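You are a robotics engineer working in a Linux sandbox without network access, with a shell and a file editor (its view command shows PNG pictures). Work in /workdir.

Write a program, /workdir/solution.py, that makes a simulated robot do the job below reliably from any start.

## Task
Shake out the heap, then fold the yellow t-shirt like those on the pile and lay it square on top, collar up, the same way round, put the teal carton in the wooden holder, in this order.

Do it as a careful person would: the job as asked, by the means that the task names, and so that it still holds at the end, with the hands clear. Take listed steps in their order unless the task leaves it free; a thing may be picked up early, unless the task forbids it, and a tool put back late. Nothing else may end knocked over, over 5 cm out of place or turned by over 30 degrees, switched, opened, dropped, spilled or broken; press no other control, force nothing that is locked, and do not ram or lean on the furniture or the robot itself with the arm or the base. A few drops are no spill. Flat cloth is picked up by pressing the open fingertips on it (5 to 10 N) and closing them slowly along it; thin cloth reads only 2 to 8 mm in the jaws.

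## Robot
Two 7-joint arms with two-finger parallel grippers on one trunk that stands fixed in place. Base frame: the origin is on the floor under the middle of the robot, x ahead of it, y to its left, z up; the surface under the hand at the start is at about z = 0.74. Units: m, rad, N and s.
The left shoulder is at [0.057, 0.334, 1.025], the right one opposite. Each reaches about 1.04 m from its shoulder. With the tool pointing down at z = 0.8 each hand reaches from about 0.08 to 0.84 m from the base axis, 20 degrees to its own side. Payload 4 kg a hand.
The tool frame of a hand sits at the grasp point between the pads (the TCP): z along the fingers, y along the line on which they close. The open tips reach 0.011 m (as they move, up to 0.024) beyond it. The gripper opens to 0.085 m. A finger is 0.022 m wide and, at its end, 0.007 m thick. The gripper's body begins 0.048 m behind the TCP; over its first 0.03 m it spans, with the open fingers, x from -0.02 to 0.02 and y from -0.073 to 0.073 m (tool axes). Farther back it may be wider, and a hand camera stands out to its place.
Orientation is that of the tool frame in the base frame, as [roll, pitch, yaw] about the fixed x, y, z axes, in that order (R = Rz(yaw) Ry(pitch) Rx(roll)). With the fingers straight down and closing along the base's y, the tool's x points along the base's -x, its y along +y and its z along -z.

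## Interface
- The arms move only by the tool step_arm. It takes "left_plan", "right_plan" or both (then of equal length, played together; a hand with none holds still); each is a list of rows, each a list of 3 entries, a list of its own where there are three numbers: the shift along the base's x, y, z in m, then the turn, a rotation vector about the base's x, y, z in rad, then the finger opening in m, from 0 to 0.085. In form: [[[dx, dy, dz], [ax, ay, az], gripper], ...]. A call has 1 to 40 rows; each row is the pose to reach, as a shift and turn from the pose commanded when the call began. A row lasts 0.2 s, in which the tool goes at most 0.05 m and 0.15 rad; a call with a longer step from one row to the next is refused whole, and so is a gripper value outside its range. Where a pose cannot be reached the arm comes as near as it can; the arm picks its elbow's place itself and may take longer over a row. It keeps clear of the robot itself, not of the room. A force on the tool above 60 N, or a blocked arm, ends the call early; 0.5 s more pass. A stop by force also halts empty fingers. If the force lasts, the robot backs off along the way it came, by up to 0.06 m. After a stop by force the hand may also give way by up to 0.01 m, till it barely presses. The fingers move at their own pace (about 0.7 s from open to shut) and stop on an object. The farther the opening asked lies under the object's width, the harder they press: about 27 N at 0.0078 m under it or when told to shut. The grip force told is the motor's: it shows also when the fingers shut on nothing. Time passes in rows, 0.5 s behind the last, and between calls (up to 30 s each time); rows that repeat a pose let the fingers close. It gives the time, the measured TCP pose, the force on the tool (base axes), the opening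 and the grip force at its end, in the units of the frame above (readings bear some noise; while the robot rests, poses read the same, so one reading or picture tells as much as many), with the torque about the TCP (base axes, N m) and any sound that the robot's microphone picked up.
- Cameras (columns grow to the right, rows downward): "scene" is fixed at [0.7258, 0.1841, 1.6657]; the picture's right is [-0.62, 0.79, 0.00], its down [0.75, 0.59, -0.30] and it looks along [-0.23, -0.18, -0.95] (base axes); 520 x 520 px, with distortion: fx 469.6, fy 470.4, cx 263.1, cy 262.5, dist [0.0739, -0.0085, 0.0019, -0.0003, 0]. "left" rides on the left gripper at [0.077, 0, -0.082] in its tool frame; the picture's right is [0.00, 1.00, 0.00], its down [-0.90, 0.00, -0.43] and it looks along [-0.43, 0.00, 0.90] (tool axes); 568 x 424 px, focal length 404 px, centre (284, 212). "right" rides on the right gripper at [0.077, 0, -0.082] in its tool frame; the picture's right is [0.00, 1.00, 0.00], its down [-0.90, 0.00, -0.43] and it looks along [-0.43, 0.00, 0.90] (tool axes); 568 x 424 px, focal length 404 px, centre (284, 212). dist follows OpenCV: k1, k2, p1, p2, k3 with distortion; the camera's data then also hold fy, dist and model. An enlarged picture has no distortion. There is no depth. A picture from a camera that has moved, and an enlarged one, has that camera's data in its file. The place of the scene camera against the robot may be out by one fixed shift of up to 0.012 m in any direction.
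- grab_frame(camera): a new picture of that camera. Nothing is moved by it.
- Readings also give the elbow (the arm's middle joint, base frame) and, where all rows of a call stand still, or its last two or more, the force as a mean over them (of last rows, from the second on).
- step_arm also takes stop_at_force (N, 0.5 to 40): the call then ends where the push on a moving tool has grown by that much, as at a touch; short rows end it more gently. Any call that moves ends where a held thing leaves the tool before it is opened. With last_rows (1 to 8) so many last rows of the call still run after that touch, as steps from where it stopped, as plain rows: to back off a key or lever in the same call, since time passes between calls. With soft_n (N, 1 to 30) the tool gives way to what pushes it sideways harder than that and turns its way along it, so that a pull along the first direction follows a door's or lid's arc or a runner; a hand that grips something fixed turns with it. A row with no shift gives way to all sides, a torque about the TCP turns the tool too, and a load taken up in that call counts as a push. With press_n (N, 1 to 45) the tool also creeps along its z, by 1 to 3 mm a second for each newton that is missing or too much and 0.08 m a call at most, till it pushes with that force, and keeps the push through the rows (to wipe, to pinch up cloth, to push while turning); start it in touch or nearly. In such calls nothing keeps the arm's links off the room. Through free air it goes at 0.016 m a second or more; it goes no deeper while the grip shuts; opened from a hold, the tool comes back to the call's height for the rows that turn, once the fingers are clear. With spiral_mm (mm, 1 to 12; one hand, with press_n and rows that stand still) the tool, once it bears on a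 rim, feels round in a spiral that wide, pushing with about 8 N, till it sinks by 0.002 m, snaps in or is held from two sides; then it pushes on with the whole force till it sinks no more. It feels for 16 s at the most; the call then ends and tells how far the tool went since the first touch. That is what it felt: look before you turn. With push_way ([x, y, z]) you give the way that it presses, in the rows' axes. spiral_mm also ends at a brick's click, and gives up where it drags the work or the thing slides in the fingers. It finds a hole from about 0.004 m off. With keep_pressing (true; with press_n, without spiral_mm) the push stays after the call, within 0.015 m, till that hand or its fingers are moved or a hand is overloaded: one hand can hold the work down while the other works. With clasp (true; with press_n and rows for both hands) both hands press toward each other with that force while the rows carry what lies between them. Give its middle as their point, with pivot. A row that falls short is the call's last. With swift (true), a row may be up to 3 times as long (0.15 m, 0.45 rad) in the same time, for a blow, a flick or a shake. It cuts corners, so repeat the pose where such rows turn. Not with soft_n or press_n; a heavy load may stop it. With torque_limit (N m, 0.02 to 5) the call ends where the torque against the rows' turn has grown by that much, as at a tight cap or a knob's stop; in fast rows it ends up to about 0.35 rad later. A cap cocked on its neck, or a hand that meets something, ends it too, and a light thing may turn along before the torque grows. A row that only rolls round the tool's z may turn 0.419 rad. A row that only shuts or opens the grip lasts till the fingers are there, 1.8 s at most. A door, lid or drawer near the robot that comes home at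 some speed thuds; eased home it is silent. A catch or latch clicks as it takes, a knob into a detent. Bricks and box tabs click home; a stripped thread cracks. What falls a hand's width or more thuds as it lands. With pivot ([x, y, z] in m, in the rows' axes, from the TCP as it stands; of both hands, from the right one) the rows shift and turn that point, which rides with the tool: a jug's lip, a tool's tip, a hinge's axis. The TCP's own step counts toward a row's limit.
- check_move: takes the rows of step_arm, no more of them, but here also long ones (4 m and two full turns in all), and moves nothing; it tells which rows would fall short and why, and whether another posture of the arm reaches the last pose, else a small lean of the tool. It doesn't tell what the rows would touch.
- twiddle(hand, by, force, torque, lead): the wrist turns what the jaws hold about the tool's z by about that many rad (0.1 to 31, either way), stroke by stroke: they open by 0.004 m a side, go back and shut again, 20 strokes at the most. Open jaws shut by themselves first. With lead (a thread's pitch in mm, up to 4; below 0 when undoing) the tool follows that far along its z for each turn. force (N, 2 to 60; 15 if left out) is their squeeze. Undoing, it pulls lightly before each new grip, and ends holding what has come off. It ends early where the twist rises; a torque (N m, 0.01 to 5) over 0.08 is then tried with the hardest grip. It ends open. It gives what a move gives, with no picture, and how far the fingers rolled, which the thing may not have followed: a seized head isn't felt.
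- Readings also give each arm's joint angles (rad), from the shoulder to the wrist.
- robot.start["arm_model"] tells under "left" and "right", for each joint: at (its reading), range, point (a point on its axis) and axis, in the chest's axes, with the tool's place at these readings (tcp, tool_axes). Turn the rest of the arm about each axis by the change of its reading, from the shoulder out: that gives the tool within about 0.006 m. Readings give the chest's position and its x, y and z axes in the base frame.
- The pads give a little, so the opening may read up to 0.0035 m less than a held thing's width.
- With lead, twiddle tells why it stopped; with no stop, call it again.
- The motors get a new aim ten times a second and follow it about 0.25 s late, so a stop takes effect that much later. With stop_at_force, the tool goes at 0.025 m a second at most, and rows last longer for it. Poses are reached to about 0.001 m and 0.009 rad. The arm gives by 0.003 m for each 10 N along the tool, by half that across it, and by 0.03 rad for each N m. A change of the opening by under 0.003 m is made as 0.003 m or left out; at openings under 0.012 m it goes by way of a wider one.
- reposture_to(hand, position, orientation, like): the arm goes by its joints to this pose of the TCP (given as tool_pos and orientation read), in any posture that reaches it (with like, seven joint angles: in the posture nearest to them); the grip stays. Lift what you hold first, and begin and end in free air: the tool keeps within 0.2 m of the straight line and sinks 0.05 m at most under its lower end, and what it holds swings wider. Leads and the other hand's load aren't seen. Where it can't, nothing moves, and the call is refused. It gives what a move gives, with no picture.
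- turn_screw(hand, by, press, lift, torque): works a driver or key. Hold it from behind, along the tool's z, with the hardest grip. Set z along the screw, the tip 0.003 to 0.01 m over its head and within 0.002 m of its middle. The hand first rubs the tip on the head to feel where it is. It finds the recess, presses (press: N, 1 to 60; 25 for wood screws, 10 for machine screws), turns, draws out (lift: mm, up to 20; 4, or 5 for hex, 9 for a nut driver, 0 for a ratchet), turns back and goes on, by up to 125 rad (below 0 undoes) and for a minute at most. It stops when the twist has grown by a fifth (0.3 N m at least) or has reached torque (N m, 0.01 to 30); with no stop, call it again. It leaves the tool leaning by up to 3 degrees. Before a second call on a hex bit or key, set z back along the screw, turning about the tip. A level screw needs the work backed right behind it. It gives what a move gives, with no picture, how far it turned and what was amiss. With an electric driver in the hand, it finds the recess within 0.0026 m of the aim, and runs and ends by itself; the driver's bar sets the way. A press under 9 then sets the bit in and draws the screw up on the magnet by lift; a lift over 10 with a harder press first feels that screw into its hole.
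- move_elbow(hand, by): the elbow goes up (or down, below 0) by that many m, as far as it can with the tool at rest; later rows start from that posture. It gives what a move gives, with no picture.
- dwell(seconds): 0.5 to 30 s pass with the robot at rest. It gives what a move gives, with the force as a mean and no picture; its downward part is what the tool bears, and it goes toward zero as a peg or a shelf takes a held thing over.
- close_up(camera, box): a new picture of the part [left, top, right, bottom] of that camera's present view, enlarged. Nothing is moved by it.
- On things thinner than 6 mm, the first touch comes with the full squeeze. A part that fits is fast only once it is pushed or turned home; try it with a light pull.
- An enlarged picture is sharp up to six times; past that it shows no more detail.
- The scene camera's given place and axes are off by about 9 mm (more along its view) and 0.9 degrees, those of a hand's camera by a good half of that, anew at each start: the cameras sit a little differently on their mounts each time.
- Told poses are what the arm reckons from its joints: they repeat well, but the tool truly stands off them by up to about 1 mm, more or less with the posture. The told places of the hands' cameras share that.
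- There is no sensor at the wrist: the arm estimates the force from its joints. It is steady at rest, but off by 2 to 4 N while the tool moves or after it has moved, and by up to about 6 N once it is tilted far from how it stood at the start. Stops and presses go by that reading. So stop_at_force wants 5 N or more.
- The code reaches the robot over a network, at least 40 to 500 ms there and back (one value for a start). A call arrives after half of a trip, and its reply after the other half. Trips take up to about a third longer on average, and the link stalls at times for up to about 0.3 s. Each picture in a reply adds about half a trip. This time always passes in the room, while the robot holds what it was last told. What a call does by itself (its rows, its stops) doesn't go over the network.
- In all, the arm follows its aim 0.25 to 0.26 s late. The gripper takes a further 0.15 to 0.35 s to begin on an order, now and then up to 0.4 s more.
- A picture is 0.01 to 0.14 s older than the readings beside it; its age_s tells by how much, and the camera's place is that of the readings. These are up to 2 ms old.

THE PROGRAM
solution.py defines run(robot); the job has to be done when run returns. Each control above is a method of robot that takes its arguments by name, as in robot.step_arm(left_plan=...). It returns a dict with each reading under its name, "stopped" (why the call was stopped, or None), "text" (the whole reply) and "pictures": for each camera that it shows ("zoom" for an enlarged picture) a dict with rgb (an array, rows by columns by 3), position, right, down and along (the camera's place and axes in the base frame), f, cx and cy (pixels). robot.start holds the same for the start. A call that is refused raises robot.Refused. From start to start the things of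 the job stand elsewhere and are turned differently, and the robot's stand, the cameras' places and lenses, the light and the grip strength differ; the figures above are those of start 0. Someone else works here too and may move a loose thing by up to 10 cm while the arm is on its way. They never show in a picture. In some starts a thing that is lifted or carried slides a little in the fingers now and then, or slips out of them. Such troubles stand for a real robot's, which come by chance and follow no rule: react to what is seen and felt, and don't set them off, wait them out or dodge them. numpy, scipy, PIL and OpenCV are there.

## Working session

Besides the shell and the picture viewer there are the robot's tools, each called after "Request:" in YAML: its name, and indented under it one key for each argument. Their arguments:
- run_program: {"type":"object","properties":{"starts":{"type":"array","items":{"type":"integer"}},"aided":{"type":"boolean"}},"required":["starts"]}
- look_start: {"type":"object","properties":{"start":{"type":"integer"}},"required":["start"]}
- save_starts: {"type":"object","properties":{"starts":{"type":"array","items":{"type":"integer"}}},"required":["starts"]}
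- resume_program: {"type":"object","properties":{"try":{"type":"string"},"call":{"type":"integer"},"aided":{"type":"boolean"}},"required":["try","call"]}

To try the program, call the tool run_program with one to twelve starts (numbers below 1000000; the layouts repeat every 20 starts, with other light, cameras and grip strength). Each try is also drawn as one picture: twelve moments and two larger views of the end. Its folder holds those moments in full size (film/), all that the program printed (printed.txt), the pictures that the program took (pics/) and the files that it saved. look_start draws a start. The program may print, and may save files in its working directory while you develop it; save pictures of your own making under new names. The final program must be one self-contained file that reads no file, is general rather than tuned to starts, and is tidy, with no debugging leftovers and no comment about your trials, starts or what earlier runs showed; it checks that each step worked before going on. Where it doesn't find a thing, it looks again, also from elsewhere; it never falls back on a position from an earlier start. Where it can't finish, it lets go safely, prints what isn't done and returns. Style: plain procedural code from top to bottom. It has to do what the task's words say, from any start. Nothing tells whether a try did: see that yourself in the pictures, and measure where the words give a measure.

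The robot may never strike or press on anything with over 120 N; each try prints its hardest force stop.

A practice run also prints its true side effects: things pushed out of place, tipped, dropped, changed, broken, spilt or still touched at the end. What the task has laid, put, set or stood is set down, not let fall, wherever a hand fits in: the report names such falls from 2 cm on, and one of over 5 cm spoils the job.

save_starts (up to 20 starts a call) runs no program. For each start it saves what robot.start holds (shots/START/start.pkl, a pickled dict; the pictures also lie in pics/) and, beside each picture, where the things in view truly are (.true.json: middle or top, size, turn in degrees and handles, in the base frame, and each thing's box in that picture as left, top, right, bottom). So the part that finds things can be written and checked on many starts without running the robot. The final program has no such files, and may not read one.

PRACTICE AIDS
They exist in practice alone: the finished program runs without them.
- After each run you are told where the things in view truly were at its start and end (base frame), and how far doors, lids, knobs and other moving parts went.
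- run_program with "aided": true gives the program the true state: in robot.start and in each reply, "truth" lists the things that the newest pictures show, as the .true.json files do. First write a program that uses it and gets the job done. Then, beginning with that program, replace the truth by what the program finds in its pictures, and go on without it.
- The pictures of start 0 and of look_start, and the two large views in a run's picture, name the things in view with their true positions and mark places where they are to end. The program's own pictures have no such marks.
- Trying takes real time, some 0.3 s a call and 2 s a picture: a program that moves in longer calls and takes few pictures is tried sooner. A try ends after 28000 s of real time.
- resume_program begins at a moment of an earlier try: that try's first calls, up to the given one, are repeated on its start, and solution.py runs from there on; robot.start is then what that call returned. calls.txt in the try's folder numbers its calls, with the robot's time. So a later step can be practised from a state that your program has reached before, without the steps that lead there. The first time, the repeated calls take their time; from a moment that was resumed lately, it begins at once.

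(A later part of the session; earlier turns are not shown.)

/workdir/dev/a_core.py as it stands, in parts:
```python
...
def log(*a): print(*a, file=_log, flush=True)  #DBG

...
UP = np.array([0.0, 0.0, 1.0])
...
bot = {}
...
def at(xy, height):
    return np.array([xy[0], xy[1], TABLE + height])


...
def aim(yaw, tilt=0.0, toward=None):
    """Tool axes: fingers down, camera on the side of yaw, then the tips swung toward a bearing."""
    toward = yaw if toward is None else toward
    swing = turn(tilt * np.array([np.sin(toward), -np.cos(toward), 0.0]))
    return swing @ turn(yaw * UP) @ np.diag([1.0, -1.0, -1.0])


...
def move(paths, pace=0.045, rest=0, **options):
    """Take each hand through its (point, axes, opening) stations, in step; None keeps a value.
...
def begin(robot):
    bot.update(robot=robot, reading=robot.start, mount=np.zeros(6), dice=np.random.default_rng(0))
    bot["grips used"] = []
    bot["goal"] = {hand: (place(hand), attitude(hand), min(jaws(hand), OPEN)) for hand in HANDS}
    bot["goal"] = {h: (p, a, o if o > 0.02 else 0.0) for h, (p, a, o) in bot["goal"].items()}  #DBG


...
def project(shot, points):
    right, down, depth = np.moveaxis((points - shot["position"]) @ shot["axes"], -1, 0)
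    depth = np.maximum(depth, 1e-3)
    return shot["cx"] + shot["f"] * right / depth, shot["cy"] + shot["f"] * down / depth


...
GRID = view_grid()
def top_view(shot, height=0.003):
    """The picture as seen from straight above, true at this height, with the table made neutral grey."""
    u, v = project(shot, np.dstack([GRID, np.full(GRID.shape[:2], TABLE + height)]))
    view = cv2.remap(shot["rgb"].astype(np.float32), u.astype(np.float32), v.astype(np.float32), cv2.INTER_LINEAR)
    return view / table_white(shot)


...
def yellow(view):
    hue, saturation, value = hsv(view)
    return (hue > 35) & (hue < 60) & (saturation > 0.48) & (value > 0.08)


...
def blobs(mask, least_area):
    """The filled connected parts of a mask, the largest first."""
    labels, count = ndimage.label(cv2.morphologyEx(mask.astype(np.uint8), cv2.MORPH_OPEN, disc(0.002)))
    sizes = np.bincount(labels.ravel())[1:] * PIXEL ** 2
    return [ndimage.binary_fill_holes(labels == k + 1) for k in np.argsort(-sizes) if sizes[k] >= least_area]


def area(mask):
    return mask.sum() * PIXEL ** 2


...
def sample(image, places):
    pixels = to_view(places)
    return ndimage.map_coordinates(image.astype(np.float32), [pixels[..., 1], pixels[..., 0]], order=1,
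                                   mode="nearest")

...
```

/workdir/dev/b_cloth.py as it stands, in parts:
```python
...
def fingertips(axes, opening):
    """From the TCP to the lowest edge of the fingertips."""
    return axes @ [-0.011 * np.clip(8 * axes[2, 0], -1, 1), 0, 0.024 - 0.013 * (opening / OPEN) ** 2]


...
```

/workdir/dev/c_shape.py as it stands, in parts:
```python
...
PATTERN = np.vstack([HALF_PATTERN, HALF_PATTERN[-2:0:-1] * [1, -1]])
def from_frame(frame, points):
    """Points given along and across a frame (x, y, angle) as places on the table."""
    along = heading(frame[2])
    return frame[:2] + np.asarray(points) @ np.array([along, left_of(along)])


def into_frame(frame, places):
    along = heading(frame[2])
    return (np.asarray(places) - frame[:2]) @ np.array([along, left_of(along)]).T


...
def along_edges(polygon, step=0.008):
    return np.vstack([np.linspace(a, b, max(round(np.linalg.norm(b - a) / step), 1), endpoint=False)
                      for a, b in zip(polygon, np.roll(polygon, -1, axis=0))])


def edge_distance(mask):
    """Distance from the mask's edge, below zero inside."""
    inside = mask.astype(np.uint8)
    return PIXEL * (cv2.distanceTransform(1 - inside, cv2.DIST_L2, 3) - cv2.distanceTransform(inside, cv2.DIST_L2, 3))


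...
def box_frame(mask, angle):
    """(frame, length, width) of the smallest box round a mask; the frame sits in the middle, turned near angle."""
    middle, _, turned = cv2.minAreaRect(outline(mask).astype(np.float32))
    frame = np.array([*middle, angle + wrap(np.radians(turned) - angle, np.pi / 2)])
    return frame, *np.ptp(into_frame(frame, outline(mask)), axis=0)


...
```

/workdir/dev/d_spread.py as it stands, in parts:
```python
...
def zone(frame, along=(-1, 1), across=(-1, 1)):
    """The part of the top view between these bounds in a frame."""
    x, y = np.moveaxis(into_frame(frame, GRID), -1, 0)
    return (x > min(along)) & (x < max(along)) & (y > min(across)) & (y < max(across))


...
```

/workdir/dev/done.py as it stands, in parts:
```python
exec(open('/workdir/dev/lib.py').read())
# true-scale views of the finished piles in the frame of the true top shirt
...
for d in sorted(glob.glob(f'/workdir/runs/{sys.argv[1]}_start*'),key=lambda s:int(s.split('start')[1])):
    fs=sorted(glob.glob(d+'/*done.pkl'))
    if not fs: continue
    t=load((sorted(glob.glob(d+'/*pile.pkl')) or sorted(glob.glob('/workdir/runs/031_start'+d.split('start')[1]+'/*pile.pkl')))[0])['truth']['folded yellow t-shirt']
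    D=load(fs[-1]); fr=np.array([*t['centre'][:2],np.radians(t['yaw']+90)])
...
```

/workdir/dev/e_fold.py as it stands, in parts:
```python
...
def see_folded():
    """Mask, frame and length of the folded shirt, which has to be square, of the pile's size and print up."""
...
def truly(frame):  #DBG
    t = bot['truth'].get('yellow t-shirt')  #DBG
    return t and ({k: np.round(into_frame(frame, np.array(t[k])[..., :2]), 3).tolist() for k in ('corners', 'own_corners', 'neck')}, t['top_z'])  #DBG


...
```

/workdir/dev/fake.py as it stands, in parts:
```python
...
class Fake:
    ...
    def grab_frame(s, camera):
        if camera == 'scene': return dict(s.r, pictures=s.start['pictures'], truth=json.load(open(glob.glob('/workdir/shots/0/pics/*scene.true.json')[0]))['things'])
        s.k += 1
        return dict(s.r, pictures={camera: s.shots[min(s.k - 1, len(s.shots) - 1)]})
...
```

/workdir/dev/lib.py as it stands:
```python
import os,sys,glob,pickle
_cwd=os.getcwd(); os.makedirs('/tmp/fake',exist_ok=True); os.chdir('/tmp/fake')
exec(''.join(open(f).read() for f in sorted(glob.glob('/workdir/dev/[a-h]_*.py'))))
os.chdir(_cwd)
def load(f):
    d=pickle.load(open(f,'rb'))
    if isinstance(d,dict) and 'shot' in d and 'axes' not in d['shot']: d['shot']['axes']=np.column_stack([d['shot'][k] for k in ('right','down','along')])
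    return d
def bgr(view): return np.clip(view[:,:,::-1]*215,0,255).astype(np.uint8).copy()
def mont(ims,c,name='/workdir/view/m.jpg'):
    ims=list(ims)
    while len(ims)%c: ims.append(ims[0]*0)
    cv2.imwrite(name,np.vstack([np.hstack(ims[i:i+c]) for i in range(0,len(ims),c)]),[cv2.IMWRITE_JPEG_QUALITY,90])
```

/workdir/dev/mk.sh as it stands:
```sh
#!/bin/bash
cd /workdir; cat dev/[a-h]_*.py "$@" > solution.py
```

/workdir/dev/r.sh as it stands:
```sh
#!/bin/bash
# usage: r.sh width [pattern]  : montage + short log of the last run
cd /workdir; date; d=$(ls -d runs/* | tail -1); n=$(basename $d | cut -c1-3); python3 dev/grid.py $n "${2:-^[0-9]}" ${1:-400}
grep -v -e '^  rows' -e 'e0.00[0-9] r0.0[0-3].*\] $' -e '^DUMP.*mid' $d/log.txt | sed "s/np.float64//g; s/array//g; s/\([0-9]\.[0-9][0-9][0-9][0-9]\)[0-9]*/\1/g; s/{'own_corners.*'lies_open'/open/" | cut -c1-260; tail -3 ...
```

View /workdir/view/m.jpg

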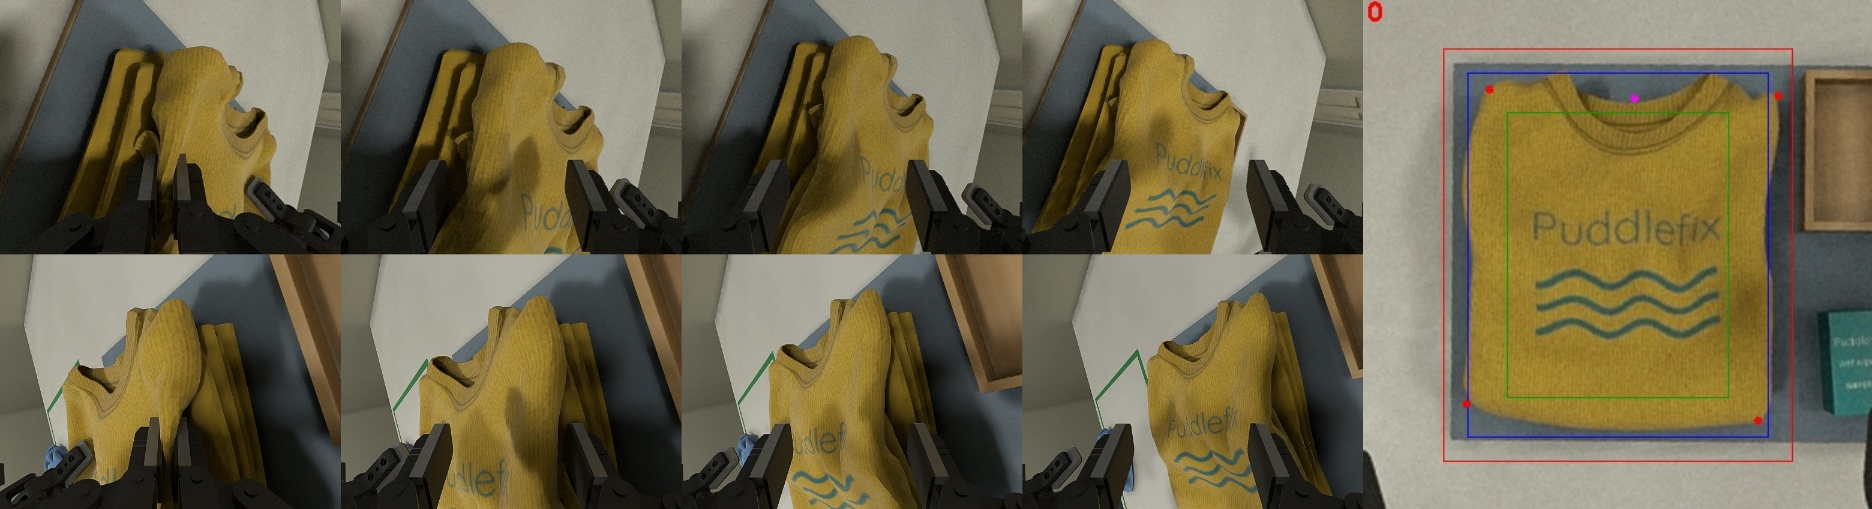

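```bash
cd /workdir; cat > dev/hmap.py <<'EOF'
exec(open('/workdir/dev/lib.py').read())
ims=[]
ds=[d for a in sys.argv[1:] for d in sorted(glob.glob(f'/workdir/runs/{a}'+('' if 'start' in a else '_start*')),key=lambda s:int(s.split('start')[1]))]
for d in ds:
    fs=sorted(glob.glob(d+'/*done.pkl'))
    if not fs: continue
    D=load(fs[-1]); fr=D['frame'][0]
    a,b=np.mgrid[0.13:-0.13:-0.001,0.11:-0.11:-0.001]; P=from_frame(fr,np.dstack([a,b]))
    G=[s['rgb'].astype(np.float32)[...,:2].mean(2) for s in (D['shot'],D['other'])]
    G=[cv2.GaussianBlur(g,(0,0),0.8)-cv2.GaussianBlur(g,(0,0),5) for g in G]
    hs=np.arange(0.785,0.85,0.001); S=[]
    for h in hs:
        I=[cv2.remap(g,*[q.astype(np.float32) for q in project(s,np.dstack([P,np.full(a.shape,h)]))],cv2.INTER_LINEAR) for g,s in zip(G,(D['shot'],D['other']))]
        B=lambda x:cv2.GaussianBlur(x,(0,0),7)
        S.append(cv2.GaussianBlur(B(I[0]*I[1])/np.sqrt(B(I[0]**2)*B(I[1]**2)+1e-6),(0,0),3))
    H=hs[np.argmax(S,0)]-0.791
    inner=(abs(a)<0.09)&(abs(b)<0.075)
    print(d.split('/')[-1],'top %.3f'%(D['truth']['yellow t-shirt']['top_z']-0.791),'pct',np.round(np.percentile(H[inner],[10,50,90]),3))
    im=cv2.applyColorMap(np.clip(H/0.05*255,0,255).astype(np.uint8),cv2.COLORMAP_JET)
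    cv2.putText(im,d.split('/')[-1].replace('start',''),(3,12),0,0.45,(255,255,255),1); ims.append(im)
mont(ims,min(6,len(ims)))
EOF
python3 dev/hmap.py 031 033 038
```

```text
031_start0 top 0.039 pct [0.015 0.025 0.031]
031_start1 top 0.037 pct [0.016 0.027 0.035]
031_start2 top 0.037 pct [0.018 0.027 0.032]
031_start3 top 0.041 pct [0.018 0.026 0.034]
031_start4 top 0.037 pct [0.015 0.029 0.035]
031_start7 top 0.041 pct [0.017 0.027 0.032]
031_start13 top 0.047 pct [0.02  0.031 0.043]
031_start15 top 0.038 pct [0.017 0.026 0.031]
031_start16 top 0.040 pct [0.016 0.028 0.04 ]
033_start14 top 0.045 pct [0.017 0.03  0.043]
038_start0 top 0.040 pct [0.016 0.025 0.033]
```

View /workdir/view/m.jpg

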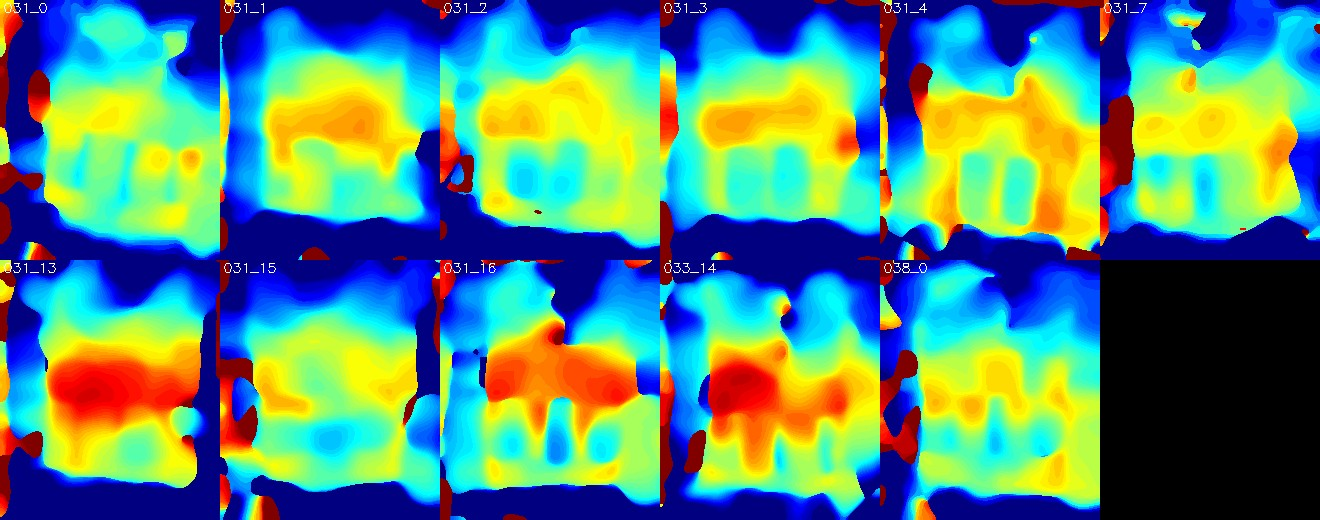

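```bash
cd /workdir; cat > dev/e29.py <<'EOF'

def tz(name):
    r = bot['robot'].grab_frame(camera='scene')
    bot['truth'] = {t['name']: t for t in r['truth']}
    log(name, truly(bot['fr']))


def run(robot):
    begin(robot)
    bot['mount'] = np.array([2.5, 0.8, -1.7, -4.3, -2.7, -1.8]) / 1000
    bot['pile'] = np.array([0.6604, 0.447, -0.0624]), 0.2218, 0.1836, 0.045
    bot['board'] = zone(bot['pile'][0], (-0.15, 0.15), (-0.2, 1))
    mask, frame, length = see_folded()
    bot['fr'] = frame
    axes = aim(0, 0.4)
    for along, across, opening in ((0.0, 0, 0.04), (0.0, 0, 0.085), (0.025, 0, 0.02), (-0.025, 0, 0.05), (0, 0, 0.003)):
        point = at(from_frame(frame, [along, across]), 0) - fingertips(axes, opening)
        move({'left': (point + 0.06 * UP, axes, opening)}, pace=0.09)
        move({'left': (point + 0.006 * UP, axes, opening)}, pace=0.015, rest=1)
        move({'left': (point + 0.07 * UP, axes, opening)}, pace=0.04, rest=2)
        tz('PAT')
    see_folded()
EOF
bash dev/mk.sh dev/e29.py
```

```text
(no output)
```

Request:
resume_program:
  try: "031_start0"
  call: 121
  aided: true

```text
start 0: the program ran to its end; ended at 325 s after 25 calls; force stops 0; side effects: none; picture: runs/039_start0/film.png
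truly, at the start (base frame, m): yellow t-shirt middle [0.678, 0.07, 0.775], its own corners (two of the hem, then the upper outer ends) [[0.722, 0.063, 0.741], [0.672, 0.043, 0.742], [0.562, 0.061, 0.741], [0.718, 0.128, 0.741]], the middle of its top edge [0.649, 0.071, 0.796], 18% lying open; teal carton middle [0.574, 0.291, 0.763], turned -92.0 degrees; wooden holder top [0.719, 0.277, 0.753], turned -96.0 degrees; folded yellow t-shirt middle [0.66, 0.446, 0.78], turned -95.0 degrees; pile board middle [0.661, 0.405, 0.753], turned -96.0 degrees; folded yellow t-shirt middle [0.67, 0.445, 0.759], turned -97.0 degrees
truly, at the end (base frame, m): yellow t-shirt middle [0.781, -0.079, 0.752], its own corners (two of the hem, then the upper outer ends) [[0.838, -0.034, 0.748], [0.828, -0.108, 0.746], [0.798, -0.083, 0.747], [0.8, -0.084, 0.762]], the middle of its top edge [0.9, -0.09, 0.745], 29% lying open; teal carton middle [0.574, 0.291, 0.763], turned -92.0 degrees; wooden holder top [0.719, 0.277, 0.753], turned -96.0 degrees
```

```bash
cd /workdir; bash dev/r.sh 500 | grep -v "stopped in" | sed "s/'own_corners.*'neck/ 'neck/"; grep "^  l" runs/039_start0/log.txt | cut -c1-80
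```

```text
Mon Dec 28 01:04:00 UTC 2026
DUMP 01_folded open: 0.29, 'top_z': 0.777}
FOLDED [ 0.7941  -0.0783  0.0370] 0.2316 0.1914 0.9138 -0.0041 ({'corners': [[-0.114, 0.097], [-0.111, -0.087], [0.102, -0.095], [0.104, 0.075]],  'neck': [0.105, -0.016]}, 0.777
  late [([ 0.003, -0.002,  0.013])]
PAT ({'corners': [[-0.113, 0.097], [-0.112, -0.087], [0.102, -0.095], [0.101, 0.077]],  'neck': [0.104, -0.016]}, 0.777)
PAT ({'corners': [[-0.113, 0.097], [-0.112, -0.087], [0.102, -0.096], [0.101, 0.078]],  'neck': [0.104, -0.016]}, 0.777)
PAT ({'corners': [[-0.113, 0.097], [-0.112, -0.087], [0.102, -0.096], [0.102, 0.078]],  'neck': [0.105, -0.016]}, 0.777)
PAT ({'corners': [[-0.113, 0.097], [-0.112, -0.086], [0.102, -0.096], [0.102, 0.078]],  'neck': [0.105, -0.016]}, 0.777)
PAT ({'corners': [[-0.113, 0.097], [-0.112, -0.086], [0.102, -0.097], [0.102, 0.078]],  'neck': [0.105, -0.016]}, 0.777)
DUMP 02_folded open: 0.29, 'top_z': 0.777}
FOLDED [ 0.7943 -0.0796  0.0263] 0.2324 0.1919 0.9152 -0.0036 ({'corners': [[-0.114, 0.097], [-0.112, -0.085], [0.103, -0.095], [0.101, 0.08]],  'neck': [0.105, -0.013]}, 0.777)
144 322.4 s grab_frame
  l t=295.6 w1 [ 0.556 -0.04   1.249] e0.001 r0.01 0.0852 [2.1, 1.8, 0.0] [1.0, 
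  late [array([ 0.003, -0.002,  0.013])]
  l t=299.2 w2 [ 0.794 -0.077  0.823] e0.000 r0.01 0.0404 [1.5, 0.7, 1.2] [0.6, 
  l t=300.9 w6 [ 0.796 -0.078  0.773] e0.004 r0.01 0.0404 [2.2, 2.4, 4.6] [0.6, 
  l t=302.4 w4 [ 0.794 -0.077  0.833] e0.000 r0.00 0.0404 [1.8, 1.1, -0.4] [0.6,
  l t=304.3 w1 [ 0.798 -0.078  0.813] e0.001 r0.01 0.0852 [1.8, -0.2, 1.9] [0.6,
  l t=306.0 w5 [ 0.799 -0.078  0.764] e0.004 r0.01 0.0856 [-0.3, 3.5, 5.1] [0.6,
  l t=307.4 w4 [ 0.798 -0.078  0.824] e0.001 r0.01 0.0852 [1.6, 0.4, 1.4] [0.6, 
  l t=309.3 w1 [ 0.817 -0.076  0.824] e0.001 r0.01 0.0196 [1.3, 1.5, 0.5] [0.6, 
  l t=311.0 w5 [ 0.818 -0.076  0.774] e0.004 r0.01 0.0196 [1.3, 2.2, 6.5] [0.6, 
  l t=312.5 w5 [ 0.817 -0.076  0.834] e0.001 r0.01 0.0196 [1.7, 0.7, -0.2] [0.6,
  l t=314.0 w1 [ 0.77  -0.08   0.822] e0.001 r0.01 0.0496 [2.3, 2.3, 1.0] [0.7, 
  l t=315.7 w6 [ 0.772 -0.08   0.772] e0.004 r0.01 0.05 [1.0, 0.8, 4.8] [0.7, 1.
  l t=317.2 w5 [ 0.771 -0.079  0.832] e0.000 r0.01 0.0496 [1.9, 2.0, 0.7] [0.6, 
  l t=319.1 w2 [ 0.793 -0.077  0.826] e0.000 r0.01 0.0032 [2.3, 1.1, 0.8] [0.6, 
  l t=320.8 w6 [ 0.795 -0.078  0.777] e0.005 r0.01 0.0032 [1.6, 2.6, 6.6] [0.6, 
  l t=322.2 w5 [ 0.793 -0.078  0.835] e0.001 r0.01 0.0032 [2.2, 2.3, 0.0] [0.6, 
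  l t=324.9 w2 [ 0.556 -0.04   1.25 ] e0.000 r0.01 0.0852 [2.0, 2.2, 0.6] [1.0, 
```

```bash
cd /workdir; cat > dev/neck.py <<'EOF'
exec(open('/workdir/dev/lib.py').read())
def neck_offset(mask, frame):
    distance = edge_distance(mask)
    collar = along_edges(PATTERN, 0.004)
    collar = collar[(collar[:, 0] > -0.02) & (abs(collar[:, 1]) < 0.06)]
    far = into_frame(frame, GRID[mask])[:, 0].max()
    frames = [np.append(from_frame(frame, [far - back, across]), frame[2] + angle) for back in np.arange(-0.004, 0.016, 0.002)
              for across in np.arange(-0.04, 0.041, 0.002) for angle in np.arange(-0.2, 0.21, 0.05)]
    best = min(frames, key=lambda f: np.minimum(abs(sample(distance, from_frame(f, collar))), 0.006).mean())
    return into_frame(frame, best[:2])[1], np.minimum(abs(sample(distance, from_frame(best, collar))), 0.006).mean()
ims=[]
for f in sorted(glob.glob('/workdir/runs/0[23]*/*folded.pkl')):
    D=load(f); t=(D['truth'] or {}).get('yellow t-shirt')
    if not t: continue
    view=top_view(D['shot'],0.015); m=blobs(yellow(view)&(GRID[...,1]<0.2),0.004)[0]
    fr,l,w=box_frame(m,0.0)
    e,mis=neck_offset(m,fr); tr=into_frame(fr,t['neck'][:2])
    print(f.split('/')[-2],'%.3f true %.3f err %.3f mis %.4f l %.3f w %.3f fill %.2f'%(e,tr[1],e-tr[1],mis,l,w,area(m)/l/w))
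    a,b=np.mgrid[0.135:-0.135:-0.0012,0.11:-0.11:-0.0012]; P=from_frame(fr,np.dstack([a,b])); u,v=project(D['shot'],np.dstack([P,np.full(a.shape,0.755)]))
    im=cv2.remap(D['shot']['rgb'],u.astype(np.float32),v.astype(np.float32),cv2.INTER_CUBIC)[:,:,::-1].copy()
    cv2.circle(im,(int((0.11-e)/0.0012),15),2,(255,0,0),-1); cv2.circle(im,(int((0.11-tr[1])/0.0012),int((0.135-tr[0])/0.0012)),2,(0,0,255),-1)
    cv2.putText(im,f.split('/')[-2].replace('start',''),(3,220),0,0.4,(0,0,255),1); ims.append(im)
mont(ims,min(9,len(ims)))
EOF
python3 dev/neck.py
```

```text
021_start4 -0.032 true 0.021 err -0.053 mis 0.0044 l 0.213 w 0.208 fill 0.90
022_start4 -0.018 true -0.008 err -0.010 mis 0.0045 l 0.215 w 0.196 fill 0.91
025_start4 0.006 true 0.003 err 0.003 mis 0.0015 l 0.219 w 0.212 fill 0.89
027_start4 -0.004 true -0.009 err 0.005 mis 0.0019 l 0.217 w 0.191 fill 0.91
028_start4 0.004 true 0.002 err 0.002 mis 0.0013 l 0.241 w 0.197 fill 0.93
029_start4 0.004 true 0.002 err 0.002 mis 0.0011 l 0.243 w 0.197 fill 0.92
030_start6 0.018 true 0.018 err 0.000 mis 0.0016 l 0.241 w 0.200 fill 0.90
030_start9 0.006 true 0.010 err -0.004 mis 0.0017 l 0.237 w 0.191 fill 0.90
031_start0 -0.012 true -0.018 err 0.006 mis 0.0021 l 0.230 w 0.194 fill 0.91
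031_start1 -0.002 true -0.010 err 0.008 mis 0.0024 l 0.236 w 0.176 fill 0.93
031_start13 -0.030 true -0.034 err 0.004 mis 0.0020 l 0.232 w 0.182 fill 0.89
031_start15 0.002 true 0.001 err 0.001 mis 0.0013 l 0.239 w 0.182 fill 0.91
031_start16 -0.020 true -0.021 err 0.001 mis 0.0019 l 0.238 w 0.180 fill 0.94
031_start2 -0.012 true -0.021 err 0.009 mis 0.0027 l 0.231 w 0.195 fill 0.91
031_start3 -0.010 true -0.007 err -0.003 mis 0.0022 l 0.231 w 0.175 fill 0.94
031_start4 -0.018 true -0.008 err -0.010 mis 0.0018 l 0.240 w 0.182 fill 0.92
031_start7 0.000 true -0.000 err 0.000 mis 0.0017 l 0.225 w 0.179 fill 0.93
033_start14 0.022 true 0.004 err 0.018 mis 0.0025 l 0.243 w 0.177 fill 0.89
036_start0 -0.010 true -0.016 err 0.006 mis 0.0022 l 0.231 w 0.192 fill 0.92
037_start0 -0.006 true -0.015 err 0.009 mis 0.0021 l 0.231 w 0.193 fill 0.91
038_start0 -0.006 true -0.015 err 0.009 mis 0.0021 l 0.231 w 0.193 fill 0.91
039_start0 -0.008 true -0.016 err 0.008 mis 0.0021 l 0.232 w 0.191 fill 0.91
039_start0 -0.004 true -0.013 err 0.009 mis 0.0021 l 0.232 w 0.192 fill 0.92
```

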